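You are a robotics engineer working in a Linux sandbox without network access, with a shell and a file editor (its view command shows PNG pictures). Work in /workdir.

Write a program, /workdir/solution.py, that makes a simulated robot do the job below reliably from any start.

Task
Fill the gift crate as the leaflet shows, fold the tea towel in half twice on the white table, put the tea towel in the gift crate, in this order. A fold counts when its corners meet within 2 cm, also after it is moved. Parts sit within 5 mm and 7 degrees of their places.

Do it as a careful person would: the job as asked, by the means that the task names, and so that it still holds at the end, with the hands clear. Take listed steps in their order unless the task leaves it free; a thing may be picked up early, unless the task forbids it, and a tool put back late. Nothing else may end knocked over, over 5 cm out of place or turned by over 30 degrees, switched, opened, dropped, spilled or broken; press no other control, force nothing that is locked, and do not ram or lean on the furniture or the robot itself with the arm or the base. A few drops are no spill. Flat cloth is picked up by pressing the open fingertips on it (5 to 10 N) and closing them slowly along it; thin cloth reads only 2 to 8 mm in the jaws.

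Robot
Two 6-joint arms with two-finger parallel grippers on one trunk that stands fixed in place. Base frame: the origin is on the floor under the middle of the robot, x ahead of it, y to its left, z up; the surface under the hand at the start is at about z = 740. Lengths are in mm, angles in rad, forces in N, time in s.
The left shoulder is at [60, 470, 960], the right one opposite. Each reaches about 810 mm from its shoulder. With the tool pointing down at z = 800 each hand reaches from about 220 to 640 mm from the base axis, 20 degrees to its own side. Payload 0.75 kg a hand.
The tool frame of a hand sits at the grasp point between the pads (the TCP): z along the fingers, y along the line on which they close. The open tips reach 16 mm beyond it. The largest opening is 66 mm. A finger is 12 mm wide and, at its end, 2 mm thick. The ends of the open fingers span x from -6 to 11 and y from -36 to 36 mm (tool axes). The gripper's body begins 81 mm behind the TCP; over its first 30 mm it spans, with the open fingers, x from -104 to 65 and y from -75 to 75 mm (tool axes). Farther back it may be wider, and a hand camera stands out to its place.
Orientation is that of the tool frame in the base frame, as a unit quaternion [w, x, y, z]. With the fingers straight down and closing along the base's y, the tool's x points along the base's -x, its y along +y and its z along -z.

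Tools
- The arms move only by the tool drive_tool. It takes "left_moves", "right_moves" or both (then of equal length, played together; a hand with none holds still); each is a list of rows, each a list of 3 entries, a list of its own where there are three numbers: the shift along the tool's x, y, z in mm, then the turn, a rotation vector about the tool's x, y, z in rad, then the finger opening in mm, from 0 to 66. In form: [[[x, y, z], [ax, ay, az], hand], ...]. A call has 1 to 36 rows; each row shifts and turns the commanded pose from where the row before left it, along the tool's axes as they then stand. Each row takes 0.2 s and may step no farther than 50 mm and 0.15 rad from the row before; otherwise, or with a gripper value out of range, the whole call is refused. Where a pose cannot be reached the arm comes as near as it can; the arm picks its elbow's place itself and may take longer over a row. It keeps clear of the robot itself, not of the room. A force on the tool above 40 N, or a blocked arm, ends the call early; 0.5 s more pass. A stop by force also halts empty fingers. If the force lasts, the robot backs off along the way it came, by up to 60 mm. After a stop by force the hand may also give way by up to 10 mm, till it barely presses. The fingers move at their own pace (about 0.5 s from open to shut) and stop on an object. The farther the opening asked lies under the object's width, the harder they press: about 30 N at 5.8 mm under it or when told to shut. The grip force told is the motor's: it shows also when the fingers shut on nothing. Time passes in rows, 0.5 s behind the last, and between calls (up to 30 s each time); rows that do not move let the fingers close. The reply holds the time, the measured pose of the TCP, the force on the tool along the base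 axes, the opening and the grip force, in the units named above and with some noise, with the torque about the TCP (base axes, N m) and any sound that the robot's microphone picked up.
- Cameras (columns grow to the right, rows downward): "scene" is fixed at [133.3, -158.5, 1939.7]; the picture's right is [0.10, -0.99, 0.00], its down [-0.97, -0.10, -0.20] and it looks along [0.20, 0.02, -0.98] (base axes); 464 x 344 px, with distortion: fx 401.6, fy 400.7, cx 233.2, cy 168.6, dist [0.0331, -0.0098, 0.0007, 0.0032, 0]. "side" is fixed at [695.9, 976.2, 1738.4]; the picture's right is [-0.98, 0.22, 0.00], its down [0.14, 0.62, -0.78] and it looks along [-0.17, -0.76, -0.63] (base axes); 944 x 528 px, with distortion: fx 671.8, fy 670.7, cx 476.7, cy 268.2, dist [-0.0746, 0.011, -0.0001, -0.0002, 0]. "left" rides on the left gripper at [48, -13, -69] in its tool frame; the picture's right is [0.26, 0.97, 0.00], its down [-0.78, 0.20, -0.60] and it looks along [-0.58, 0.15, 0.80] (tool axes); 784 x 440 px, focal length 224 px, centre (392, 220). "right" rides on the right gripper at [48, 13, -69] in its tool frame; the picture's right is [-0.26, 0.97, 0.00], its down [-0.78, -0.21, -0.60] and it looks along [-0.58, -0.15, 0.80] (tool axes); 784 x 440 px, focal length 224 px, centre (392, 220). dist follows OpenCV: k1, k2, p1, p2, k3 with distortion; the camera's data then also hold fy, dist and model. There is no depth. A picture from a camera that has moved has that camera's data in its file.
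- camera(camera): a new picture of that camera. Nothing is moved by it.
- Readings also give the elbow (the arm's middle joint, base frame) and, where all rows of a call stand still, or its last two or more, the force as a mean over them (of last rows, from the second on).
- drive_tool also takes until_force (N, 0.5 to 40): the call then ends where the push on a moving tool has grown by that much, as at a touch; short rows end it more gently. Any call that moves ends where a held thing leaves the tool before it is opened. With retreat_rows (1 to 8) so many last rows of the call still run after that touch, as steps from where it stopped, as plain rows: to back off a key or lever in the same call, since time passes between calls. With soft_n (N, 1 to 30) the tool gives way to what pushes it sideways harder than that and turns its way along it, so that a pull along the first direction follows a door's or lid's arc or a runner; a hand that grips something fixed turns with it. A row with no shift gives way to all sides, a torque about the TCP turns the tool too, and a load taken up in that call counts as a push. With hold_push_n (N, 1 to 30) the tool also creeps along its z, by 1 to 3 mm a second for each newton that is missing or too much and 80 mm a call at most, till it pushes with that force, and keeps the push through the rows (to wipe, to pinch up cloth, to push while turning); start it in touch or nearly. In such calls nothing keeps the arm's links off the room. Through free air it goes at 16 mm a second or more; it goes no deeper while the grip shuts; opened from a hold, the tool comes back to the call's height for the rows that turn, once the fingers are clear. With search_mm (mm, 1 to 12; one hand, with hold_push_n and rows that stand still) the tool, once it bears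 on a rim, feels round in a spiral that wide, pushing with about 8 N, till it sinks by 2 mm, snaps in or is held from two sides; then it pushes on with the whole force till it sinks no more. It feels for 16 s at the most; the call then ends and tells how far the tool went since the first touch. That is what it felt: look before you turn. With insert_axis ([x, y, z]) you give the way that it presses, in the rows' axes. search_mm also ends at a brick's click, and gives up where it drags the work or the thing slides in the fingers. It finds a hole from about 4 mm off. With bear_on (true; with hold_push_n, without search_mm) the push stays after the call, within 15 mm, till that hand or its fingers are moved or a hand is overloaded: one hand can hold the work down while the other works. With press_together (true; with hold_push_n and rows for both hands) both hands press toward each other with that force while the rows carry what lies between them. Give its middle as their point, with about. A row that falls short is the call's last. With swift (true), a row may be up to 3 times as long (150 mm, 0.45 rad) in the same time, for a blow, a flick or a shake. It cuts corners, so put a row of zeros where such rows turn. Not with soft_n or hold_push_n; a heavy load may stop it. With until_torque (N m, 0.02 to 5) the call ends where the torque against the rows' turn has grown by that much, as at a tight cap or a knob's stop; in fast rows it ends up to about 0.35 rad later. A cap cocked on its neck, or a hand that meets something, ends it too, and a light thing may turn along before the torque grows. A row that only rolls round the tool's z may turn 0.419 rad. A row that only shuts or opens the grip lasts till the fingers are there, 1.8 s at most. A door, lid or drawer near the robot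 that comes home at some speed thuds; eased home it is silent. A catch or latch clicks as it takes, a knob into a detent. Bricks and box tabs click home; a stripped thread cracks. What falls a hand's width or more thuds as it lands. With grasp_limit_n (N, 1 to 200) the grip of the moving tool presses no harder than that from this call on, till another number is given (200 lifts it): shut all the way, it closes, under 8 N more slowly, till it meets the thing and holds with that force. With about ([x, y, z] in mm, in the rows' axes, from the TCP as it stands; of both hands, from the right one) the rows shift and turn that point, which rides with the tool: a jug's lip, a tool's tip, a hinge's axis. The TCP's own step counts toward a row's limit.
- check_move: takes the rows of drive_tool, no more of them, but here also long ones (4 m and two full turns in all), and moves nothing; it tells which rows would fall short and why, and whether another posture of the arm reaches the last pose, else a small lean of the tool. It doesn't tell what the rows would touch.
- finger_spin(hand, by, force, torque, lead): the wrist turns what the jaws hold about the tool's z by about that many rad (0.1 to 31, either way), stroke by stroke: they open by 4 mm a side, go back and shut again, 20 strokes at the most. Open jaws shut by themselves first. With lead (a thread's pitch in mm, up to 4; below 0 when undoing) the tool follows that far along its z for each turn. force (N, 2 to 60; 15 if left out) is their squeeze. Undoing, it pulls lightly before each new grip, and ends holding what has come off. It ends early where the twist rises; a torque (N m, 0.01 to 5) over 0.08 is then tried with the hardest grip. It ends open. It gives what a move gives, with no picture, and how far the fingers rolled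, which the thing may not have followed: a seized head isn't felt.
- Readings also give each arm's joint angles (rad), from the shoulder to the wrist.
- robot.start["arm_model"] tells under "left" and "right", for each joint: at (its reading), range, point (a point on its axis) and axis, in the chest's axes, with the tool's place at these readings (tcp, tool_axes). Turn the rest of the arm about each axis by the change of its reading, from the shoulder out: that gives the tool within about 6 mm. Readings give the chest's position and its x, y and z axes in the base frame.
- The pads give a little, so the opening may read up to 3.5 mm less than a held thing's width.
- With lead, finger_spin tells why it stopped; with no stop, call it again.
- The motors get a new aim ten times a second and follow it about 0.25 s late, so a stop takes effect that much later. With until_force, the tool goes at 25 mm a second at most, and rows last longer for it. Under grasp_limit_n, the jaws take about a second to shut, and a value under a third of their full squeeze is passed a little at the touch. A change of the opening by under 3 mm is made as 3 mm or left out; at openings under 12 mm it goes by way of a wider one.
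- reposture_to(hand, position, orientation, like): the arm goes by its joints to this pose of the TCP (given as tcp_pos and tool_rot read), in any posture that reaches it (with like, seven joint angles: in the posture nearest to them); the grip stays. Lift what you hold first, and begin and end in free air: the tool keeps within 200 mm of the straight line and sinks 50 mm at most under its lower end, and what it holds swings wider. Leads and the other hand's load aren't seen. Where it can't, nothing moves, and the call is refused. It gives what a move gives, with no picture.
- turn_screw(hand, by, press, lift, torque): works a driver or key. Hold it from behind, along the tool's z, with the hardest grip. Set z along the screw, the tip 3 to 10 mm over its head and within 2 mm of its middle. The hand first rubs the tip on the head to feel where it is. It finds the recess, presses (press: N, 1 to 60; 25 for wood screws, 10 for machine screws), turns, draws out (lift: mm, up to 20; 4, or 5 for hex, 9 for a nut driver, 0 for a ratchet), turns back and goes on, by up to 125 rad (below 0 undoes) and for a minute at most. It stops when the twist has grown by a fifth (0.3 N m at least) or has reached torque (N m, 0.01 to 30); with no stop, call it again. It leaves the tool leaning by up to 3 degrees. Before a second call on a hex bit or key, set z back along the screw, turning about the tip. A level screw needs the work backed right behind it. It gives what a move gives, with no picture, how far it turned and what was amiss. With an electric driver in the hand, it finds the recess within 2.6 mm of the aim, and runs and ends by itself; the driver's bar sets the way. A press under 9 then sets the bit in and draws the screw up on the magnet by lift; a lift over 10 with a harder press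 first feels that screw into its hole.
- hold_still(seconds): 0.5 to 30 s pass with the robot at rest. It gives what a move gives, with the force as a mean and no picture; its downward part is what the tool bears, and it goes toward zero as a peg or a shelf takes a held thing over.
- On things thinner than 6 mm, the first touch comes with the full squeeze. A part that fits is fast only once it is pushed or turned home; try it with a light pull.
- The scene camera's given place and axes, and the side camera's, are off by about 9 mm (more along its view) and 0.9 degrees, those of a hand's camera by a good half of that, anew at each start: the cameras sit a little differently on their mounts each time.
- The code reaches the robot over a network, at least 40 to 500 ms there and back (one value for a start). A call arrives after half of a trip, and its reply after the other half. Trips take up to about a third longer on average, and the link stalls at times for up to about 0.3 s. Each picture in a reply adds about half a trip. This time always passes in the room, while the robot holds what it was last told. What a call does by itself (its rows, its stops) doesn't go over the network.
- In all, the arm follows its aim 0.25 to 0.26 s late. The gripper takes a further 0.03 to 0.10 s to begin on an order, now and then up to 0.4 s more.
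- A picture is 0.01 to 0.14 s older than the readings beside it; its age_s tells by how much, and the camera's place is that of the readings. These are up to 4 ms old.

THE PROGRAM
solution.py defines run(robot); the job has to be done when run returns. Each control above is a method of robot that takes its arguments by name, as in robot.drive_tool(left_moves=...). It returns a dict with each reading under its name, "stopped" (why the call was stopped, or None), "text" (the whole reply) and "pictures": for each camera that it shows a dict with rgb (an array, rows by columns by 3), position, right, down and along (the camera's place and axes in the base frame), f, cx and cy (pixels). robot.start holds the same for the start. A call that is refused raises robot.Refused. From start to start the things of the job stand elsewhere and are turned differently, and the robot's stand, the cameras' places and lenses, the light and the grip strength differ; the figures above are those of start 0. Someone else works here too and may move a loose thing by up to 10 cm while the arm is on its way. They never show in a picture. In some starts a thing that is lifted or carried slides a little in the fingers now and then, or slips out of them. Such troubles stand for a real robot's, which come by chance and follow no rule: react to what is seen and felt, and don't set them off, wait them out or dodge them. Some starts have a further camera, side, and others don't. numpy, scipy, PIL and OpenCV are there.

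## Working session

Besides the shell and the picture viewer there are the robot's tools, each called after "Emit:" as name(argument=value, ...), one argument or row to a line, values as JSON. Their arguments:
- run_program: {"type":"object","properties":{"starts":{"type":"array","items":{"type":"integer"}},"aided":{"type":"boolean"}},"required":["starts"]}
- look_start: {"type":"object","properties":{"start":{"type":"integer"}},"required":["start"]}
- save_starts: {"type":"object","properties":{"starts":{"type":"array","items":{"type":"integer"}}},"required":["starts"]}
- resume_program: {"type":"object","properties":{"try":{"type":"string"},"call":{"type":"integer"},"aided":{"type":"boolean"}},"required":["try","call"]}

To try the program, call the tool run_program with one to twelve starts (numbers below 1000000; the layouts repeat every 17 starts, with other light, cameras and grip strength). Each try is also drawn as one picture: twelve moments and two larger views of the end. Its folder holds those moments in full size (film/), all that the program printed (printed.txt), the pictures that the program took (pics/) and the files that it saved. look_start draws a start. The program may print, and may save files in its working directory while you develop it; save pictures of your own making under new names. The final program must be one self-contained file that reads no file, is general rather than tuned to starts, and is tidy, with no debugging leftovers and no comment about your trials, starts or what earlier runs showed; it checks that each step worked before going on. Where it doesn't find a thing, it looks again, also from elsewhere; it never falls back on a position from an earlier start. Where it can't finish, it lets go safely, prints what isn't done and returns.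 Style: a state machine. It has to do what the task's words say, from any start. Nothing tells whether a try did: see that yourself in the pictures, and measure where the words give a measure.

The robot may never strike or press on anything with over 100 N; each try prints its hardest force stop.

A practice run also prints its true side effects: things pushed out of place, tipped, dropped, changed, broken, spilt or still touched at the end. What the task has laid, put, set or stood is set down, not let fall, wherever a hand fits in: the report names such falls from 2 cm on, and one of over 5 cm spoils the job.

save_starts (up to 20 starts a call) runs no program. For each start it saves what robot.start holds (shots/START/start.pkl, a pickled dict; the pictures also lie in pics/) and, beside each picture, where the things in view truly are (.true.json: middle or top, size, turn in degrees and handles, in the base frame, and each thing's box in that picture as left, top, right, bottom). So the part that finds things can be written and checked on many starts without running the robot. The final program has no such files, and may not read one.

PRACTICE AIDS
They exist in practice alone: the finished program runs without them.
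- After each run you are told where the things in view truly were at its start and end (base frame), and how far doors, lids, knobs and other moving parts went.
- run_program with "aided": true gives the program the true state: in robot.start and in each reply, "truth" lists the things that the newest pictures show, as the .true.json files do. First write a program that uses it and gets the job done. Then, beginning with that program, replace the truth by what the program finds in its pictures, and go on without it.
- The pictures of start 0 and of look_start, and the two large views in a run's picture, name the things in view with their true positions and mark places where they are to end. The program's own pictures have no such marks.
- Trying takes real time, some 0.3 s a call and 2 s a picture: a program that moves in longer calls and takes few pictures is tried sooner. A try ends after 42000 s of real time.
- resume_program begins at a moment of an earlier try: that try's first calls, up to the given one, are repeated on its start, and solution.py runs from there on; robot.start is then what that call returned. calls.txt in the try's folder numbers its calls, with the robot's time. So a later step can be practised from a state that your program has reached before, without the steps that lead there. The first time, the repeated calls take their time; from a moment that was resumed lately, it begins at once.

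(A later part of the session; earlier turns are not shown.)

```bash
cd /workdir; cat src/i_towel*
```

```text
# --------------------------------------------------------------------------
# The tea towel. It is lifted by its corners so that its own weight straightens it.
# --------------------------------------------------------------------------

TOWEL_WIDTH, TOWEL_LENGTH = 300.0, 420.0
DIAGONAL = math.hypot(TOWEL_WIDTH, TOWEL_LENGTH)
NIP = vec(8, 0, 16.5)  # where the fingertips hold cloth, in the tool frame
AJAR = 36.0  # the usual opening before a pinch
CLOTH = 1.1  # the least opening that cloth gives

Corner = collections.namedtuple("Corner", "tip inward blunt", defaults=[0.0])
# The fingers meet at `point`. One of them may stand there from the start, while the other begins
# in the direction `away` from it, and `drop` lower: on the bare table, to push several layers up.
Pinch = collections.namedtuple("Pinch", "point yaws opening away drop thickest", defaults=[vec(0, 0, 0), 0.0, OPEN])
# Pinches of the left and the right hand, given along the two edges of a corner.
FLAT_PINCHES = Pinch(vec(21, 45, 0), [0], AJAR, -EY), Pinch(vec(45, 21, 0), [math.pi / 2], AJAR, -EX)
# Pinches of two layers by the right hand, beside the loose corners and at the fold.
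PEEL_PINCH = Pinch(vec(42, 40, 0), [math.pi], 52, -EY, 1.6, 6.5)
SPINE_PINCH = Pinch(vec(40, 30, 0), [math.pi / 2], 52, -EX, 1.6, 6.5)
FOURFOLD_BITE = 48.0
SIDEWAYS = np.array([[-1.0, 0, 0], [0, 0, -1], [0, -1, 0]])  # a hand that points to the right, one finger above the other
CLAMP = vec(26, -24, 0)  # where such a hand takes a left corner by its faces
LEAD = [5.0]  # DEV


def tips(arm):
    return apply(arm.pose, NIP)


def tips_at(point, R):
    return pose(point - R @ NIP, R)


def opened(T, pinch, opening):
    """The pose of a hand at an opening, if its fingers meet at T."""
    away, point = np.sign(T[:3, 1] @ pinch.away) * T[:3, 1], apply(T, NIP)
    roll = rot(pinch.drop / max(opening, 18) * np.cross(UP, away))
    return tips_at(point + roll @ away * max(opening, 4) / 2, roll @ T[:3, :3])


def slanted(T, away):
    """The pose from which a corner that dangles from the fingers comes down on T pointing `away`."""
    return tips_at(apply(T, NIP) + 7 * away + 8 * UP, rot(0.5 * np.cross(away, UP)) @ T[:3, :3])


def push(arm, T, force, slide):
    """How far beyond T to send a soft arm, so that it presses straight down while it slides.

    It is softer the farther it reaches, and digs in when it slides outward.
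    """
    back = at_height(arm.shoulder - T[:3, 3], 0)
    depth = force * (norm(back) / 480) ** 2 * (1 + 0.5 * unit(back) @ slide / max(norm(slide), 1))
    return max(depth, 3) * (0.57 * unit(back) - UP)


def widened(pinch, extra):
    return pinch._replace(point=pinch.point + extra * (vec(1, 1, 0) - pinch.away), opening=pinch.opening + extra)


def at_corner(corner, pinch):
    yaw = heading(corner.inward) - math.pi / 4
    return pinch._replace(point=apply(level(corner.tip, yaw), pinch.point), yaws=np.add(pinch.yaws, yaw),
                          away=rot(yaw * UP) @ pinch.away)


def crossing(lines):
    """The point nearest to some lines, each given by two points, and how far the farthest passes from it."""
    across = [np.eye(3) - np.outer(unit(b - a), unit(b - a)) for a, b in lines]
    point = np.linalg.lstsq(sum(across), sum(M @ a for M, (a, _) in zip(across, lines)), rcond=None)[0]
    return point, max(norm(M @ (point - a)) for M, (a, _) in zip(across, lines))


def corner_of(points, outward):
    """The corner of a patch that lies farthest in a direction: the tightest right angle around it."""
    tip = points[(points @ outward).argmax()]
    close = points[np.linalg.norm(points - tip, axis=1) < 60] - tip
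    wedges = []
    for angle in heading(-close.mean(0)) + np.linspace(-0.5, 0.5, 41):
        normals = np.array([toward(angle - math.pi / 4), toward(angle + math.pi / 4)])
        apex = (close @ normals.T).max(0) @ normals
        wedges.append((norm(apex) + 5 * norm(toward(angle) + unit(close.mean(0))), apex, -toward(angle)))
    _, apex, inward = cheapest(wedges)
    return Corner(at_height(tip + apex * min(1, 6 / (norm(apex) + 1e-6)), TABLE), inward, norm(apex))


def squared(left, right):
    """The two corners of an edge, each pointing as that edge demands."""
    along = unit(left.tip - right.tip)
    across = np.cross(along, UP) * np.sign(left.inward[0] + right.inward[0])
    return [corner._replace(inward=unit(across - side * along)) for corner, side in ((left, 1), (right, -1))]


def edge(middle, width, facing=1):
    """The left and right corner of an edge that faces the robot, or with `facing` -1 away from it."""
    return [Corner(middle + side * width / 2 * EY, unit((facing, -side, 0))) for side in (1, -1)]


def lie_flat(corners):
    """Whether the corners of a short edge are sharp and as far apart as they should be."""
    return abs(norm(corners[0].tip - corners[1].tip) - TOWEL_WIDTH) < 22 and max(corner.blunt for corner in corners) < 19


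def glide(paths, goals, step):
    """Extend paths in step with each other: the fingertips go straight while the wrists turn evenly."""
    rows = math.ceil(max(norm(gap(path.end, goals[path.arm]) * (1, 1, 1, 150, 150, 150)) for path in paths) / step + 0.01)
    return [path.glide(goals[path.arm], NIP, rows) for path in paths]


class Hands:
    """The two hands as they deal with cloth."""

    def __init__(self, bench):
        self.bench = bench
        self.left, self.right = bench.arms
        self.yaws = {}  # for each hand that holds the towel, how it is turned

    def obstacles(self):
        return [(ROOM, pose(-20 * UP)), (STAND, pose())] + self.bench.things()

    def hold_poses(self, arm, point, yaw, before, steady=None):
        """(cost, pose) for the ways to hold the fingertips at a point, if need be with a `steady` lean."""
        way = heading(point - arm.shoulder)
        for lean, to, turn in itertools.product(np.arange(0, 1.45, 0.12), (way, way - 0.5, way + 0.5, yaw), (0, -0.4, 0.4)):
            T = tips_at(point, downward(yaw + turn, lean, to))
            tilt = abs(lean - 0.35) if steady is None else 8 * norm(T[:3, 2] - downward(yaw, steady)[:, 2])
            yield arm.strain(T) + tilt + 5 * abs(turn) + 2 * norm(gap(before, T)[3:]), T

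    def pinch_poses(self, arm, pinch):
        """(cost, pose) for the ways to have the fingertips meet on the table, best at one of the pinch's yaws."""
        layers = max(pinch.drop, 0)
        for yaw, turn, lean in itertools.product(pinch.yaws, np.arange(-3, 4) * 0.2, np.arange(-0.36, 1, 0.12)):
            T = tips_at(pinch.point + (2 + layers / 2 + max(3 * lean, -9 * lean)) * UP, downward(yaw + turn, lean))
            above = shifted(opened(T, pinch, pinch.opening), 50 * UP)
            yield arm.strain(T) + arm.strain(above) / 3 + abs(lean - 0.4) + (layers + 3 * (lean < 0.1)) * abs(lean - 0.12) + 8 * turn ** 2, T

    def wedged(self, frame, point, opening=0.0, roll=0.0):
        """The pose of a hand that points into a frame from the left, as flat as it can, with its lower fingertip at a point."""
        for pitch in np.arange(0.3, 1, 0.015):
            R = frame[:3, :3] @ rot(pitch * EX) @ SIDEWAYS @ rot(-roll * UP)
            T = pose(apply(frame, point) - R @ (TIP - np.sign(R[2, 1]) * opening / 2 * EY), R)
            if apply(T, PALM)[:, 2].min() > TABLE + 9 and clearance(hand(opening), T, self.bench.things(), 16) > 15:
                dbg('  wedged', np.round(point), round(pitch, 2), self.left.strain(T))  # DEV
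                return T
        raise Trouble("the hand cannot get there")

    def choose(self, offers, before=None, opening=AJAR):
        """One pose from each arm's offers: the cheapest that keep clear of the room and of the other hand.

        The hands also keep clear of each other on their way from the poses `before`.
        """
        shape = hand(opening)
        obstacles = self.obstacles() + [(shape, shifted(arm.pose, -sink * UP))
                                        for arm in self.bench.arms if arm not in offers for sink in (0, 30, 60)]
        ranked = [sorted((option for option in offer if option[0] < math.inf), key=lambda option: option[0])
                  for offer in offers.values()]
        clear = [itertools.islice((option for option in options if clearance(shape, option[1], obstacles, 13) > 12), 40)
                 for options in ranked]

        def apart(poses, share=0.0):
            first, *others = [nudged(T, share * gap(T, earlier)) for T, earlier in zip(poses, before or poses)]
            return clearance(shape, first, [(shape, T) for T in others])
        for choice in sorted(itertools.product(*clear), key=lambda choice: sum(cost for cost, _ in choice)):
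            poses = [T for _, T in choice]
            if apart(poses) > 24 and min(apart(poses, 0.35), apart(poses, 0.65)) > 12:
                return dict(zip(offers, poses))
        raise Trouble("the hands cannot get there")

    def play(self, *paths):
        """Cloth that shifts in the fingers may stop a call, so go on for as long as they still feel it."""
        for _ in range(8):
            stopped = self.bench.run(*paths)
            if any(arm.width < CLOTH for arm in self.yaws):
                raise Trouble("it has left the fingers")
            if not stopped:
                return
            if "left the tool" not in stopped:
                break
        raise Trouble(stopped)

    def draw(self, *stops, step=28.0, rest=0, steady=None):
        """Take the hands that hold the towel through stops, each a point for every such hand, the left first."""
        paths = [Path(arm) for arm in self.bench.arms if arm in self.yaws]
        for points in stops:
            begins = [apply(path.end, NIP) for path in paths]
            turns = [wrap(self.yaws[path.arm] + path.arm.outward * 0.7) - wrap(tool_yaw(path.end) + path.arm.outward * 0.7)
                     for path in paths]
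            legs = math.ceil(max(*map(norm, np.subtract(points, begins) / 150), *map(abs, turns)) + 0.01)
            for left in np.linspace(1, 0, legs + 1)[1:]:
                offers = {path.arm: self.hold_poses(path.arm, point + left * (begin - point),
                                                    self.yaws[path.arm] - left * turn, path.end, steady)
                          for path, point, begin, turn in zip(paths, points, begins, turns)}
                glide(paths, self.choose(offers, [path.end for path in paths]), step)
        self.play(*(path.wait(rest) for path in paths))
        dbg('  drew', [path.arm.width for path in paths], *[tips(path.arm).round() for path in paths], '|', *own())  # DEV

    def aim(self, pinches):
        """For each arm, the pose at which its fingers meet in a pinch."""
        goals = self.choose({arm: self.pinch_poses(arm, pinch) for arm, pinch in pinches.items()})
        dbg('  aim', *[(arm.side, apply(T, NIP).round(), round(tool_yaw(T) / DEG), round(math.acos(-T[2, 2]) / DEG)) for arm, T in goals.items()])  # DEV
        return goals

    def hover(self, poses, height=20.0, step=16.0):
        self.play(*glide([Path(arm) for arm in poses], {arm: shifted(T, height * UP) for arm, T in poses.items()}, step))

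    def pressing(self, steps, force, approaches=None):
        """Come close to the cloth. Gives paths that press the fingertips on it and go through (pose, opening) steps."""
        self.hover({arm: stops[0][0] for arm, stops in steps.items()} | (approaches or {}))
        self.bench.settle(*steps, tries=1)
        paths = []
        for arm, stops in steps.items():
            poses = [T for T, _ in stops]
            pushes = [push(arm, T, force, slide) for T, slide in zip(poses, np.gradient([apply(T, NIP) for T in poses], axis=0))]
            paths.append(Path(arm).line(poses[0], 5).by(pushes[0], 5))
            for i, (T, opening) in enumerate(stops[1:], 1):
                paths[-1].open(opening).add(shifted(T, pushes[i] - i / len(stops) * UP))
        return paths

    def pinch(self, pinches, force=9.0, lift=30 * UP):
        """Pinch the cloth up. The hands that catch it are noted in `yaws`."""
        goals = self.aim(pinches)
        steps = {}
        for arm, pinch in pinches.items():
            lead = -LEAD[0] * (pinch.drop > 0) * pinch.away  # the bare table holds the outer finger back
            steps[arm] = [(shifted(opened(goals[arm], pinch, opening), lead * (1 - opening / pinch.opening)), opening)
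                          for opening in (*np.arange(pinch.opening, 13, -4), 0)]
        for arm, ((T, opening), *_) in reversed(steps.items()):
            self.bench.go(arm, shifted(T, 55 * UP), opening)
        paths = self.pressing(steps, force)
        with contextlib.suppress(Trouble):  # thick cloth may push back too hard
            self.play(*paths)
        dbg('  pressed', *[(arm.width, arm.grasp, (tips(arm) - apply(T, NIP)).round(), round(arm.force[2])) for arm, T in goals.items()], *own())  # DEV
        # Fingers that the table has held back shut fully only on a new order.
        self.play(*(Path(arm).open(0).line(T, 10).open(4).wait(1).open(0).wait(1) for arm, T in goals.items()))
        for roll in (0.3, -0.3, 0.45):  # a crease that stands across the jaws props them open until it is tipped over
            propped = {arm: T for arm, T in goals.items() if arm.width > pinches[arm].thickest}
            if propped: [self.bench.look(arm) for arm in propped]; dbg('  propped', roll, [arm.width for arm in goals])  # DEV
            self.play(*(Path(arm).open(arm.width + 10).wait(1).line(tips_at(apply(T, NIP) + UP, T[:3, :3] @ rot(roll * EX)), 20)
                        .open(0).wait(1).line(T, 20) for arm, T in propped.items()))
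        self.play(*(Path(arm).by(lift, 10) for arm in goals))
        self.yaws.update({arm: tool_yaw(T) for arm, T in goals.items() if arm.width > CLOTH})
        [self.bench.look(arm) for arm in goals]; dbg('  lifted', [arm.width for arm in goals], *own())  # DEV

    def unpinch(self, pinches, dangling=False):
        """Set the cloth down and open the fingers: the inner one holds it, the outer one brushes the pinch flat."""
        goals = {arm: shifted(T, UP) for arm, T in self.aim(pinches).items()}
        approaches = {arm: slanted(T, pinches[arm].away) for arm, T in goals.items() if dangling}
        paths = self.pressing({arm: [(opened(goals[arm], pinch._replace(drop=-1), opening), opening)
                                     for opening in (0, *np.arange(14, pinch.opening + 4, 5))]
                               for arm, pinch in pinches.items()}, 3.0,
                              {arm: T for arm, T in approaches.items() if arm.strain(shifted(T, 20 * UP)) < math.inf})
        self.yaws = {}
        self.play(*paths)
        [self.bench.look(arm) for arm in goals]; dbg('  opened', *[g6(gap(arm.goal, arm.pose)) for arm in goals], *own(), gaps())  # DEV
        self.play(*(Path(arm).by(24 * UP, 8).by(-50 * arm.goal[:3, 2], 25) for arm in goals))
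        [self.bench.look(arm) for arm in goals]  # DEV

    def release(self, *arms):
< truncated lines 260-583 >
...se, or `short` of them."""
        shift = short * unit(corners[0].inward + corners[1].inward)
        return {arm: at_corner(corner._replace(tip=corner.tip + shift), self.pinches[arm])
                for arm, corner in zip(self.bench.arms, corners)}

    def take_end(self):
        corners = squared(*map(self.find_corner, self.bench.arms, self.corners))
        self.take_corners(corners, FLAT_PINCHES)
        if not lie_flat(corners):
            self.pinches = {}
        self.draw(self.abreast(90, 0, 250), self.abreast(80, 0, TOWEL_LENGTH), step=32)
        return State.SPREAD

    def follow_corners(self):
        """Look with both hands at the corners that lie under them. Gives how far the left one has moved."""
        before = self.corners
        seen = [self.corner_in(self.bench.look(arm), corner, 22) for arm, corner in zip(self.bench.arms, before)]
        self.corners = squared(*(close if clear else rough for (close, clear), rough in zip(seen, before)))
        return self.corners[0].tip - before[0].tip

    def check_fold(self, size):
        bench = self.bench
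        bench.park()
        sides = sorted(cv2.minAreaRect(self.patch(bench.look())[:, :2].astype(np.float32))[1])
        dbg('FOLDED', np.round(sides), *own(), stack()); portrait(self, size[0] < 200)  # DEV
        if abs(np.subtract(sides, size) - 5).max() > 28:
            raise Trouble("the fold is not even")

    def over(self, short, height):
        """Where the hands are on their way to the corners that lie."""
        return [pinch.point + height * UP for pinch in self.meeting(self.corners, short).values()]

    def first_fold(self):
        behind = (tips(self.left) - self.over(0, 0)[0])[0]
        self.draw(self.over(min(behind, 165), 125), self.over(60, 55), step=18)
        self.hover(self.aim(self.meeting(self.corners, 18)), 32)
        self.follow_corners()
        # The cloth gathers between the hands. Some of that is of use on the right, where the second fold evens it out.
        left, right = self.corners
        pinches = self.meeting([left._replace(tip=left.tip + 9 * unit(left.tip - right.tip)), right], -2)
        self.unpinch(pinches, dangling=True)
        dbg('F1 unpinched', stack())  # DEV
        self.pat({arm: [pinch.point + along * pinch.away for along in (5, 15, 25, 35)] for arm, pinch in pinches.items()})
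        self.check_fold((TOWEL_LENGTH / 2, TOWEL_WIDTH))
        return State.TURN_TOWEL

    def placed(self, depth):
        """The pose of the towel's middle, with x pointing from its corners to the last fold."""
        left, right = self.corners
        ahead = unit(left.inward + right.inward)
        return level((left.tip + right.tip + depth * ahead) / 2, heading(ahead))

    def find_edge(self, middle, width, facing):
        return squared(*(self.find_corner(arm, corner, 70) for arm, corner in zip(self.bench.arms, edge(middle, width, facing))))

    def turn_towel(self):
        """Give the folded towel a quarter turn on the table, so that its loose corners lie on the left."""
        pivot, middle = self.site + 130 * EX, vec(max(self.site[0] - 5, 278) + TOWEL_WIDTH / 2, *self.site[1:])
        places = [self.placed(TOWEL_LENGTH / 2), level(pivot, -0.4), level(pivot, -1.1)]
        for _ in range(3):
            self.shove([*places, level(middle, -1.63)], [vec(-70, 90, 4), vec(70, -90, 4)])
            self.corners = self.find_edge(middle - TOWEL_WIDTH / 2 * EX, TOWEL_LENGTH / 2, 1)
            places = [self.placed(TOWEL_WIDTH) @ level((0, 0, 0), -math.pi / 2)]
            if min(corner.tip[0] for corner in self.corners) > 255 and abs(heading(places[0][:3, 1])) < 0.25:
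                break
        self.peels = 0
        return State.PEEL_CORNERS

    def corner_frame(self, facing):
        """A level frame at the left corner, with x pointing along the towel and away from the robot."""
        left, right = self.corners
        return level(left.tip, heading(facing * (left.inward + right.inward)))

    def peel_corners(self):
        """Lift both layers of the near edge, bring the left hand before the gap, and see that the table is bare there."""
        bench, left, right, frame = self.bench, self.left, self.right, self.corner_frame(1)
        ahead, out = frame[:3, 0], frame[:3, 1]
        if self.peels > 3:
            raise Trouble("the fingers do not catch both layers")
        pinch = at_corner(self.corners[0], widened(PEEL_PINCH, 2 * self.peels))
        self.peels += 1
        bench.move(bench.aside(left))
        note(self, frame, 'FLAT', cams=[None])  # DEV
        self.pinch({right: pinch}, lift=15 * ahead + 30 * UP)
        if self.yaws:
            self.play(Path(right).line(tips_at(pinch.point + 30 * ahead + 55 * UP, downward(self.yaws[right], 0.5)), 12))
            beside = self.wedged(frame, (44, 20, 6), OPEN, -0.5)
            bench.go(left, shifted(beside, 30 * UP + 40 * out), OPEN)
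            self.play(Path(left).line(shifted(beside, 4 * UP), 16).by(-10 * out, 5))
            bench.settle(left, tries=1)
            covered = bench.on_towel(bench.look(left), apply(frame, floor_plan((4, -30), (22, -10), 2.0, 2))).mean()
            note(self, frame, 'LIFTED', covered, cams=[None])  # DEV
            if covered < 0.4:
                return State.CLAMP_CORNERS
            self.drop_edge(frame)
        return self.peel_again(frame)

    def drop_edge(self, frame):
        """Let the right hand lay the edge that it has peeled up back in its place."""
        arm, ahead = self.right, frame[:3, 0]
        low = shifted(arm.goal, -25 * ahead - 31 * UP)
        self.play(Path(arm).line(shifted(low, 5 * ahead + 16 * UP), 8).line(low, 8))
        self.yaws = {}
        self.play(Path(arm).open(18).wait(2).by(-20 * low[:3, 2] - 6 * frame[:3, 1], 7).by(-70 * low[:3, 2], 25))

    def withdraw_left(self, frame):
        """Draw the left hand's fingers out sideways, from between the layers or from under them."""
        arm, out = self.left, frame[:3, 1]
        self.yaws.pop(arm, None)
        self.play(Path(arm).open(max(arm.opening, 14)).line(shifted(arm.goal, 2 * UP), rows=2).by(36 * out, 6).by(40 * out + 50 * UP, 20))

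    def peel_again(self, frame):
        if tips(self.left)[2] < TABLE + 80:
            self.withdraw_left(frame)
            self.bench.move(self.bench.aside(self.left))
        self.corners = squared(*(self.find_corner(self.right, corner, 70) for corner in self.corners))
        return State.PEEL_CORNERS

    def measure_clamp(self, frame):
        """Where the left fingertips are, seen from the corners that stick out of them; None if there are none."""
        view, grid = self.bench.peek(self.right, frame[:3, 3] + 20 * UP, 200, lean=0.5), floor_plan((-70, 0), (10, 70), 1.0, 0)
        jaws = self.left.pose @ pose(TIP, SIDEWAYS.T)
        points = grid[self.bench.on_towel(view, apply(jaws, grid))]
        if len(points) < 60: dbg('  clamp none', len(points))  # DEV
        if len(points) < 60:
            return None
        dbg('  clamp', len(points), -np.percentile(points[:, 0], 1), -np.percentile(points[:, 1], 99), 'old', -corner_of(points, unit((-1, 1, 0))).tip[:2], 'true', *[tuple((-c).round()) for c in apply(inv(jaws), own() + (3, -2, 0)) if norm(c) < 100])  # DEV
        return -vec(np.percentile(points[:, 0], 1), np.percentile(points[:, 1], 99), 0)

    def clamp_corners(self):
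        """Take the two loose corners by their faces, so that they cannot shift, and then pinch the fold."""
        left, right, frame = self.left, self.right, self.corner_frame(1)
        self.play(Path(left).line(self.wedged(frame, (44, CLAMP[1], 7), OPEN, -0.5), 10))
        self.drop_edge(frame)
        note(self, frame, 'DROPPED', cams=[left])  # DEV
        path = Path(left).line(self.wedged(frame, CLAMP + 10 * UP, OPEN), 7)
        for opening in (52, 40, 30, 21, 13, 0):
            path.open(opening).add(self.wedged(frame, CLAMP + 12 * UP, opening))
        self.play(path.wait(1))
        note(self, frame, 'CLAMPED', cams=[left])  # DEV
        self.clamp = self.measure_clamp(frame) if left.width > CLOTH else None
        if self.clamp is None:
            return self.peel_again(frame)
        self.yaws[left] = 0.0
        self.take_corners([None, self.find_corner(right, self.corners[1], 60)], [None, SPINE_PINCH])
        self.span = (tips(left) - tips(right)) @ frame[:3, 1]
        note(self, frame, 'SPINE', self.span, cams=[None])  # DEV
        return State.SECOND_FOLD

    def far_corners(self):
        view = self.bench.look()
        middle = vec(np.percentile(self.patch(view)[:, 0], 99), (tips(self.left) + tips(self.right))[1] / 2, TABLE)
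        return squared(*(self.corner_in(view, corner, 50)[0] for corner in edge(middle, TOWEL_LENGTH / 2, -1)))

    def turn_over(self, facing, bite, *stops, step=12.0):
        """Carry the held edge through stops: how far short of the corners, how high, and how far the left hand has rolled."""
        left, right, frame = self.left, self.right, self.corner_frame(facing)
        paths, y = [Path(left), Path(right)], self.clamp[1] - (facing < 0) * 2
        for short, height, roll in stops:
            T = self.wedged(frame, ((self.clamp[0] + short) * facing, y, height), 0, roll)
            point = apply(frame, ((bite + short) * facing, y - self.span, height))
            offers = {left: [(left.strain(T), T)], right: self.hold_poses(right, point, self.yaws[right], paths[1].end, 0.3)}
            glide(paths, self.choose(offers, [path.end for path in paths], 4), step)
        self.play(*paths)
        return frame

    def second_fold(self):
        """Draw the towel nearer, which shows how much of it the right hand has taken in, and fold it away from the robot."""
        bench, right = self.bench, self.right
        frame = self.turn_over(1, SPINE_PINCH.point[0], (-15, 45, 0.25), (max(-42, 248 - self.corners[0].tip[0]), 112, 0.9))
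        note(self, frame, 'RAISED', cams=[self.left])  # DEV
        self.corners = self.far_corners()
        dbg('F2 dist', [round(norm((c.tip - tips(a))[:2])) for a, c in zip(self.bench.arms, self.corners)])  # DEV
        bite = np.clip(252 - norm((self.corners[1].tip - tips(right))[:2]), 22, 55)
        frame = self.turn_over(-1, bite, (115, 108, 1.7), (52, 62, 2.5), (16, 28, 3.0))
        self.follow_corners()
        note(self, frame, 'HOVER', cams=[None])  # DEV
        for _ in range(2):  # the lower half may slide ahead as the upper one comes down
            frame = self.turn_over(-1, bite, (0, 12, math.pi), step=7)
            bench.settle(*bench.arms, tries=1)
            slid = self.follow_corners()
            note(self, frame, 'SET', slid, cams=[None])  # DEV
            if norm(slid) < 4:
                break
        # The right hand pushes the roll in its fingers over, and pats it flat while the left one still holds the corners.
        ahead, spine = frame[:3, 0], self.corners[1]
        del self.yaws[right]
        self.play(Path(right).by(-4 * UP).open(30).by(10 * ahead, 7).by(18 * ahead + 14 * UP, 9).by(55 * UP, 20))
        self.pat({right: [spine.tip + along * ahead + 25 * spine.inward for along in range(-60, -10, 12)]})
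        self.withdraw_left(frame)
        note(self, frame, 'LEFT OFF', cams=[self.left])  # DEV
        self.check_fold((TOWEL_WIDTH / 2, TOWEL_LENGTH / 2))
        return State.TAKE_FOLDED

    def entry(self):
        """The way into the crate, and the towel's length along it if it is to fit."""
        crate = self.bench.crate
        turn = max(QUARTERS, key=lambda turn: -(crate @ turn)[1, 0])
        return (crate @ turn)[:3, 0], (TOWEL_LENGTH if abs(turn[0, 0]) > 0.5 else TOWEL_WIDTH) / 2

    def take_folded(self):
        """Take all four layers at the middle of the folded edge that is to go first."""
        bench, arm = self.bench, self.right
        bench.follow_crate()
        place, (_, length) = self.placed(TOWEL_WIDTH / 2), self.entry()
        self.leading, skew = (place[:3, 1], 0.3) if length > TOWEL_WIDTH / 2 else (place[:3, 0], 0)
        brink = place[:3, 3] + length / 2 * self.leading
        points = bench.towel_points(bench.peek(arm, brink, 200, lean=0.2), near(pose(brink), 60), 1.0, TABLE + 5) - brink
        beyond = points[abs(points @ np.cross(UP, self.leading)) < 25] @ self.leading
        if len(beyond) < 300 or beyond.max() > 45:
            raise Trouble("it is not where it was")
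        brink += np.percentile(beyond, 99) * self.leading
        dbg('  brink', brink.round(), np.percentile(beyond, 99))  # DEV
        away = rot(skew * UP) @ self.leading
        self.pinch({arm: Pinch(brink - FOURFOLD_BITE * self.leading, [heading(away) + math.pi / 2], 64, away, 3.0)})
        if not self.yaws:
            raise Trouble("the fingers do not catch it")
        return State.STOW

    def stow(self):
        """Tow the towel over the table and the crate's rim, so that its layers stay on each other."""
        bench, arm = self.bench, self.right
        way, length = self.entry()
        over_jars = way @ bench.crate[:3, 1] < -0.5
        middle = apply(bench.crate, (14 * over_jars, (Crate.SLOT - 3 - Crate.INNER) / 2, 0))
        height, bar = (Crate.RIM + 23 * over_jars + length / 6) * UP, 0.65 * (length - FOURFOLD_BITE)
        skew, lean = self.yaws[arm] - heading(self.leading), math.acos(-arm.goal[2, 2])

        # The towel follows the hand like a trailer, whose axle is to come in line before the crate.
        ends = [at_height(tips(arm), TABLE) - bar * self.leading, middle - 180 * way]
        axle = CubicHermiteSpline([0, 1], ends, norm(ends[1] - ends[0]) * np.array([self.leading, way]))
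        for share in (0.15, 0.4, 0.7, 1):
            ahead = unit(axle(share, 1))
            self.yaws[arm] = heading(ahead) + skew
            self.draw([axle(share) + bar * ahead + min(1, 0.6 + share) * height], step=14, steady=lean)
            bench.look(arm); dbg('TOW', stack())  # DEV
        end = middle + (length / 2 - FOURFOLD_BITE + 6) * way
        self.draw([end - 14 * way + height], step=12, steady=lean)
        bench.look(arm); dbg('IN', *apply(inv(bench.crate), own()).round(), stack())  # DEV
        self.unpinch({arm: Pinch(end + (Crate.FLOOR + 4) * UP, [self.yaws[arm]], 40, way)})
        dbg('STOWED', *apply(inv(bench.crate), own()).round(), stack()); portrait(self, True, True)  # DEV
        return State.INSPECT

    def rescue_towel(self):
        """Put down what the hands still hold, and begin anew."""
        self.yaws = {arm: yaw for arm, yaw in self.yaws.items() if arm.width > CLOTH}
        for arm in self.bench.arms:
            if arm not in self.yaws:
                self.release(arm)
                self.bench.move(self.bench.aside(arm))
        if self.yaws:
            apart = 140 if len(self.yaws) > 1 else 1
            self.draw(*(self.abreast(x, -30, z, apart)[:len(self.yaws)] for x, z in ((170, 400), (150, 250), (40, 45))))
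            self.release(*self.yaws)
        return State.LIFT_TOWEL
```

```bash
cd /workdir; sed -n 258,586p src/i_towel.py
```

```text
    def release(self, *arms):
        self.yaws = {arm: yaw for arm, yaw in self.yaws.items() if arm not in arms}
        away = {arm: unit(UP - 2 * arm.goal[:3, 2]) for arm in arms}
        self.play(*(Path(arm).open(AJAR).wait(1).by(24 * away[arm], 8).by(45 * away[arm], 25) for arm in arms))

    def pat(self, walks):
        """Chase the slack out of the cloth: each hand presses its shut fingertips on some points in turn."""
        paths = []
        for arm, points in walks.items():
            poses = [tips_at(point + 4 * UP, arm.goal[:3, :3]) for point in points]
            paths.append(Path(arm).open(0).wait(2).line(pose(at_height(poses[0][:3, 3], arm.goal[2, 3]), arm.goal[:3, :3]), rows=4))
            paths[-1].line(shifted(poses[0], 10 * UP), rows=4)
            for T in poses:
                paths[-1].add(shifted(T, 10 * UP)).add(shifted(T, push(arm, T, 4, 0 * UP))).wait(1).add(shifted(T, 12 * UP))
        self.play(*(path.by(45 * UP, 15) for path in paths))
        [self.bench.look(arm) for arm in walks]; dbg('  patted', *[arm.width for arm in walks], *own(), stack())  # DEV

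    def shove(self, places, spots):
        """Slide the flat towel through some places, with each hand's fingertips pressed on a spot of it."""
        track = places[:1]
        for place in places[1:]:
            begin, way = track[-1], gap(track[-1], place)
            rows = math.ceil(norm(way * (1, 1, 1, 0, 0, 130)) / 11)
            track += [nudged(begin, way * (i + 1) / rows) for i in range(rows)]

        def touching(arm, place, spot, yaw):
            point = apply(place, spot)
            reach = at_height(point - arm.shoulder, 0)
            lean = (0.12 + 0.75 * ramp(norm(reach), 470, 730)) * unit(reach) - 0.3 * ramp(point[0], 310, 240) * EX
            return tips_at(point, downward(heading(place[:3, 0]) + yaw, norm(lean), heading(lean)))

        def tours(arm, spot):
            for yaw in np.arange(16) * math.pi / 8:
                poses = [touching(arm, place, spot, yaw) for place in track]
                strain = max(map(arm.strain, poses))
                if strain < math.inf and all(clearance(hand(0), T, self.obstacles()) > 14 for T in poses):
                    yield strain, poses
        for (_, left), (_, right) in sorted(itertools.product(*map(tours, self.bench.arms, spots)),
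                                            key=lambda pair: pair[0][0] + pair[1][0]):
            if all(clearance(hand(0), A, [(hand(0), B)]) > 24 for A, B in zip(left, right)):
                break
        else:
            raise Trouble("the hands cannot get there")
        steps = {self.left: [(T, 0) for T in left], self.right: [(T, 0) for T in right]}
        dbg('  shove', *[max(arm.strain(T) for T, _ in steps[arm]) for arm in steps], min(clearance(hand(0), A, [(hand(0), B)], 60) for (A, _), (B, _) in zip(*steps.values())))  # DEV
        for arm, stops in steps.items():
            self.bench.go(arm, shifted(stops[0][0], 55 * UP), 0)
        self.play(*(path.line(steps[path.arm][-1][0], 10).by(50 * UP, 12) for path in self.pressing(steps, 4.0)))
        dbg('SHOVED', *own(), stack())  # DEV

    def stretch(self, most):
        """Move the hands apart until the cloth holds them back, or are `most` apart. Gives the length between them."""
        def apart(poses):
            return apply(poses[0], NIP) - apply(poses[1], NIP)
        lags = []
        while True:
            told = apart([arm.goal for arm in self.bench.arms])
            span = norm(apart([arm.pose for arm in self.bench.arms]))
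            lags.append(norm(told) - span)
            if norm(told) > most - 5 or lags[-1] > min(lags) + 10:
                dbg('  stretch', span, np.round(lags), self.left.force, self.right.force, *own())  # DEV
                return span
            more = min(22, most - norm(told)) / 2
            self.play(*(Path(arm).by(arm.outward * more * unit(told)) for arm in self.bench.arms))

    def facing(self, arm, point, distance, aside, lean):
        """A pose with the fingertips some way before a point in the air, about `aside` from the arm's own way."""
        offers = []
        for turn, more in itertools.product((0, -0.2, 0.2, -0.4, 0.4), (0, -0.15, 0.15, -0.3, 0.3)):
            way = heading(point - arm.shoulder) - arm.outward * aside + turn
            T = tips_at(point - distance * toward(way), downward(way, lean + more))
            offers.append((arm.strain(T) + 5 * abs(turn) + 5 * abs(more), T))
        return self.choose({arm: offers})[arm]

    def lowest_in(self, arm, guess):
        """The eye of a hand's camera, and the point beside a guess in whose line the towel's lowest corner hangs, or None."""
        view = self.bench.look(arm)
        rows, columns = np.nonzero(self.bench.towel_pixels(view))
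        points = view.on_plane(np.c_[columns, rows], guess, at_height(guess - view.eye, 0))
        points = points[np.linalg.norm((points - guess)[:, :2], axis=1) < 150]
        if len(points) < 100:
            return None
        return view.eye, points[np.linalg.norm(points - points[points[:, 2].argmin()], axis=1) < 32].mean(0)

    def catch(self, holder, taker):
        """Take the lowest corner of the hanging towel, found from three sides. Tells whether that worked; None if it is too high."""
        bench, sights = self.bench, []
        point = at_height(tips(holder), TABLE + 170)
        for distance, rise, aside, lean in ((170, -20, 0, 0.8), (120, -50, -0.55, 0.8), (120, -50, 0.55, 0.8), (60, -8, 0.55, 1.2)):
            bench.go(taker, self.facing(taker, point + rise * UP, distance, aside, lean), OPEN)
            sights.append(self.lowest_in(taker, point))
            if sights[-1] is None:
                return None if len(sights) == 1 else False
            point, miss = crossing(sights[-3:]) if len(sights) > 1 else (sights[0][1], 0)
            if norm((point - tips(holder))[:2]) > 150 or point[2] < TABLE + 60:
                return False
            if len(sights) == 1 and point[2] > TABLE + 260:
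                return None
        dbg('  lowest', point.round(), miss, 'true', (min(own(), key=lambda c: c[2]) - point).round())  # DEV
        T = backed(tips_at(point, taker.goal[:3, :3]), -12)
        if miss > 15 or taker.strain(T) == math.inf:
            return False
        self.play(Path(taker).line(T, 15))
        bench.settle(taker, within=3, tries=1)
        self.play(Path(taker).open(0).wait(1))
        bench.look(taker); dbg('  caught', taker.width, *own())  # DEV
        if taker.width < CLOTH:
            self.play(Path(taker).open(OPEN).line(backed(T, 80), 30))
            return False
        self.yaws[taker] = tool_yaw(T)
        return True


class Folder(Hands):
    def __init__(self, bench):
        super().__init__(bench)
        self.site = None  # the middle of the line on which the corners are to lie, along the table's near edge
        self.swaps = self.flips = self.hangs = 0  # how often it has changed hands, changed ends and been hung up again
        self.peels = 0  # how often the corners of the folded towel have been lifted
        self.span = None  # the length of cloth between the hands
        self.corners = None  # the two near corners of the towel where it lies, the left first
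        self.pinches = {}  # for each hand that has pinched a flat corner, how
        self.clamp = None  # where the left fingertips are, seen from the corners that they hold by their faces
        self.leading = None  # the way from the folded towel's middle to the edge that is held

    def abreast(self, x, y, height, apart=None):
        return [self.site + (x, y + side * (apart or self.span) / 2, height) for side in (1, -1)]

    def farthest(self, x, y):
        """How far, up to x, both hands can go beyond the site."""
        x = min(x, 580 - self.site[0])
        while max(norm((point - arm.shoulder)[:2]) for arm, point in zip(self.bench.arms, self.abreast(x, y, 0))) > 700:
            x -= 10
        return x

    def patch(self, view):
        points = self.bench.towel_points(view)
        if len(points) < 300:
            raise Trouble("the towel is not to be seen")
        return points

    def corner_in(self, view, expected, reach=110.0):
        """The corner that a view shows near an expected one, and whether all around its tip is in sight."""
        points = self.bench.towel_points(view, near(pose(expected.tip), reach + 12), 1.0)
        if len(points) < 300:
            return expected, False
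        found = corner_of(points, -expected.inward)
        around = found.tip + [6 * toward(angle) for angle in range(6)]
        clear = view.shows(around).all() and abs(found.tip - expected.tip).max() < reach
        blur = 1.3 * norm(found.tip - view.eye) / view.focal[0]
        found = found._replace(tip=found.tip + blur * found.inward)
        dbg('  corner', view.arm and view.arm.side, clear, found.tip[:2].round(), round(heading(found.inward) / DEG), round(found.blunt), 'true', (min(own(), key=lambda c: norm(c - found.tip)) - found.tip).round())  # DEV
        return found, clear

    def find_corner(self, arm, corner, reach=110.0):
        """Look closely for the corner that is expected to lie like this one."""
        seen = corner
        for distance in (200, 300, 220):
            view = self.bench.peek(arm, seen.tip, distance, lean=0.2)
            seen, clear = self.corner_in(view, Corner(seen.tip, corner.inward), reach)
            if clear:
                return seen
        raise Trouble("a corner is not to be seen")

    def choose_site(self):
        """Choose where to fold. Gives how far the crate has to go to the right for that."""
        bench = self.bench
        x, crate = bench.edges[0] + 40, apply(bench.crate, CRATE.points)[:, 1].max()
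        others = np.vstack([apply(bench.fixtures[model], model.points) for model in (HOLDER, BLOCK)])[:, :2]

        def cost(y):
            room = np.linalg.norm(others - (x + 130, y), axis=1).min()
            return abs(y) / 100 + 2 * ramp(room, 245, 195) ** 2 + 20 * ramp(room, 200, 100) + (crate > y - 215)
        y = min(range(-110, 90, 10), key=cost)
        self.site = vec(x, y, TABLE)
        dbg('site', self.site, np.linalg.norm(others - (x + 130, y), axis=1).min(), crate)  # DEV
        return crate - (y - 235) if crate > y - 215 else 0

    def lift_towel(self):
        """Take the heap by the part that sticks out most."""
        bench = self.bench
        bench.park()
        middle = self.patch(bench.look()).mean(0)
        arm = self.left if middle[1] > 0 else self.right
        self.swaps, self.flips, self.hangs, self.pinches = 0, 0, 0, {}
        for attempt in range(4):
            points = self.patch(bench.peek(arm, middle - 30 * EX, 330, lean=0.05))
            middle = points.mean(0)
            room = at_floor(bench.free_space(bench.things()), points)
            end = points[np.argmax(np.linalg.norm(points - middle, axis=1) + 3 * np.minimum(room, 25)
                                   - 0.3 * np.linalg.norm(points - arm.shoulder, axis=1))]
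            inward = unit(points[np.linalg.norm(points - end, axis=1) < 50].mean(0) - end)
            bench.heap = []
            self.pinch({arm: Pinch(at_height(end, TABLE) + (26 + 8 * attempt) * inward, range(6), 40 + 8 * attempt)}, 4 + 2 * attempt)
            if self.yaws:
                self.draw([at_height(middle, TABLE + 220)], step=35)
                return State.TAKE_DIAGONAL
        raise Trouble("the fingers do not catch it")

    def take_diagonal(self):
        """Let the towel hang from one hand and take its lowest corner with the other, until they hold a diagonal."""
        bench = self.bench
        (holder,) = self.yaws
        taker, x, y = bench.other(holder), 360 - self.site[0], 50 - self.site[1]
        height, self.swaps = DIAGONAL + 80, self.swaps + 1
        for yaw in (1, 2.3, -0.3, 1.7, 0.4, 1) * (self.swaps < 6):
            self.yaws[holder] = -holder.outward * yaw
            self.draw([self.site + (x, y, height)], step=35, rest=3)
            caught = self.catch(holder, taker)
            if caught:
                break
            height = max(height - 130 * (caught is None), 330)
        else:
            raise Trouble("the fingers do not catch it")
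        self.draw(self.abreast(x, y, 330, min(norm(tips(holder) - tips(taker)) - 25, DIAGONAL - 95)), step=35)
        self.span = self.stretch(DIAGONAL - 55) - 15
        if self.span > TOWEL_LENGTH - 30 and (taker is self.right or self.swaps > 1):
            return State.TAKE_EDGE
        return self.pass_to(taker, x, y, 280)

    def let_down(self, y, hanging):
        """Let the end of the towel down in front of the table."""
        gap_x = max(-110, 180 - self.site[0])
        for x, z, step, rest in ((0, 45, 32, 0), (gap_x, 40, 14, 4), (gap_x, -45, 20, 0)):
            left, right = self.abreast(x, y, hanging + z)
            left[0] = max(left[0], 180 + 90 * ramp(left[1], 300, 400))  # clear of its own shoulder
            self.draw([left, right], step=step, rest=rest)

    def lay(self, y, hanging):
        """Draw the towel over the table's edge, so that its end trails flat. Gives a view from above."""
        far = self.farthest(0.8 * hanging, y)
        height = hanging * (math.sqrt(0.02 + 1.35 * (1 - far / hanging)) - 0.14)
        self.let_down(y, hanging)
        self.draw(self.abreast(20, y, height), self.abreast(far, y, height), step=22)
        for _ in range(3):
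            view = self.bench.look()
            lack = self.site[0] - np.percentile(self.patch(view)[:, 0], 0.2)
            dbg('  laid', far, height, lack)  # DEV
            if lack < 20 or height > hanging - 70:
                break
            height += min(lack, 45)
            self.draw(self.abreast(far, y, height), step=15)
        return view

    def find_end(self, view):
        """Find the corners of the end that trails over the table. Tells whether they lie flat."""
        x = np.percentile(self.patch(view)[:, 0], 3)
        seen = [self.corner_in(view, corner) for corner in edge(vec(x, *self.site[1:]), TOWEL_WIDTH)]
        (left, left_clear), (right, right_clear) = seen
        if left_clear and not right_clear:
            right = Corner(left.tip + TOWEL_WIDTH * toward(heading(left.inward) - math.pi / 4), EX)
        elif right_clear and not left_clear:
            left = Corner(right.tip + TOWEL_WIDTH * toward(heading(right.inward) + math.pi / 4), EX)
        self.corners = squared(left, right)
        return lie_flat(self.corners)

    def take_edge(self):
        """Held along its diagonal, the towel trails its other two corners over the table. Pinch the right one."""
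        y = self.span / 2 - 130
        points = self.patch(self.lay(y, TOWEL_WIDTH * TOWEL_LENGTH / DIAGONAL))
        inward = unit((1, 0.4, 0))
        peak = Corner(points[(points @ inward).argmin()], inward)
        self.draw([vec(tips(self.left)[0], self.site[1] + 175, TABLE + 45), tips(self.right)])
        self.release(self.left)
        for extra in (0, 6, 12):
            peak = self.find_corner(self.left, Corner(peak.tip, inward), 60)
            yaws = heading(peak.inward) + vec(-135, -45, 45, 135) * DEG
            self.pinch({self.left: Pinch(peak.tip + (33 + extra) * peak.inward, yaws, 34 + extra)})
            if self.left in self.yaws:
                break
        else:
            raise Trouble("the fingers do not catch it")
        self.yaws = {self.left: max(-1.6, self.yaws[self.left] - 0.8), self.right: 0.9}
        self.draw([at_height(tips(arm), TABLE + 200) for arm in self.bench.arms], self.abreast(100, 0, TOWEL_LENGTH - 10, 205))
        self.span = self.stretch(TOWEL_WIDTH - 30) - 10
        return State.SPREAD if self.span > TOWEL_WIDTH - 85 else self.hang_again()

    def hang_again(self):
        """The towel is twisted or held by a long edge: let it hang from the left hand's corner alone."""
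        self.hangs += 1
        if self.hangs > 3:
            raise Trouble("it does not lie flat")
        self.draw(self.abreast(80, 0, TOWEL_LENGTH - 20), step=35)
        self.swaps, self.flips, self.pinches = 0, 0, {}
        return self.pass_to(self.left, 80, 0, 330)

    def pass_to(self, keeper, x, y, height):
        """Raise the hand that keeps the towel, and let the other one go."""
        other, slope = self.bench.other(keeper), self.span / 2.2 * unit((0, 1, keeper.outward))
        self.draw([self.site + (x, y, height) + side * slope for side in (1, -1)], step=35)
        self.release(other)
        self.bench.withdraw(other, vec(0, 120 * other.outward, 40), 40)
        return State.TAKE_DIAGONAL

    def spread(self):
        """Lay the towel's lower end down. Unless all four corners are fit for the fold, take it by that end next."""
        if self.find_end(self.lay(0, TOWEL_LENGTH - 45)) and self.pinches:
            return State.FIRST_FOLD
        left, right = (corner.tip for corner in self.corners)
        self.flips += 1
        if self.flips > 3 or abs(norm(left - right) - TOWEL_WIDTH + 30) > 70 or (left + right)[0] / 2 > self.site[0] + 120:
            return self.hang_again()
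        far = self.farthest(240, 0)
        self.draw(self.abreast(far, 0, 70), self.abreast(far - 35, 0, 22))
        self.release(*self.bench.arms)
        return State.TAKE_END

    def take_corners(self, corners, pinches):
        """Pinch the two corners of an edge, with a wider bite where that fails, and note how they are held."""
        for extra in (0, 3, 6):
            todo = {}
            for arm, corner, pinch in zip(self.bench.arms, corners, pinches):
                if arm not in self.yaws:
                    self.pinches[arm] = widened(pinch, extra)
                    todo[arm] = at_corner(self.find_corner(arm, corner, 60) if extra else corner, self.pinches[arm])
            self.pinch(todo)
            for arm in todo.keys() & self.yaws.keys():
                self.pinches[arm] = self.pinches[arm]._replace(yaws=self.pinches[arm].yaws + (self.yaws[arm] - todo[arm].yaws))
            if len(self.yaws) == 2:
                self.span = norm(tips(self.left) - tips(self.right))
                return
        raise Trouble("the fingers do not catch it")

    def meeting(self, corners, short=0.0):
        """The pinches that put the held corners on these, or `short` of them."""
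        shift = short * unit(corners[0].inward + corners[1].inward)
        return {arm: at_corner(corner._replace(tip=corner.tip + shift), self.pinches[arm])
                for arm, corner in zip(self.bench.arms, corners)}
```

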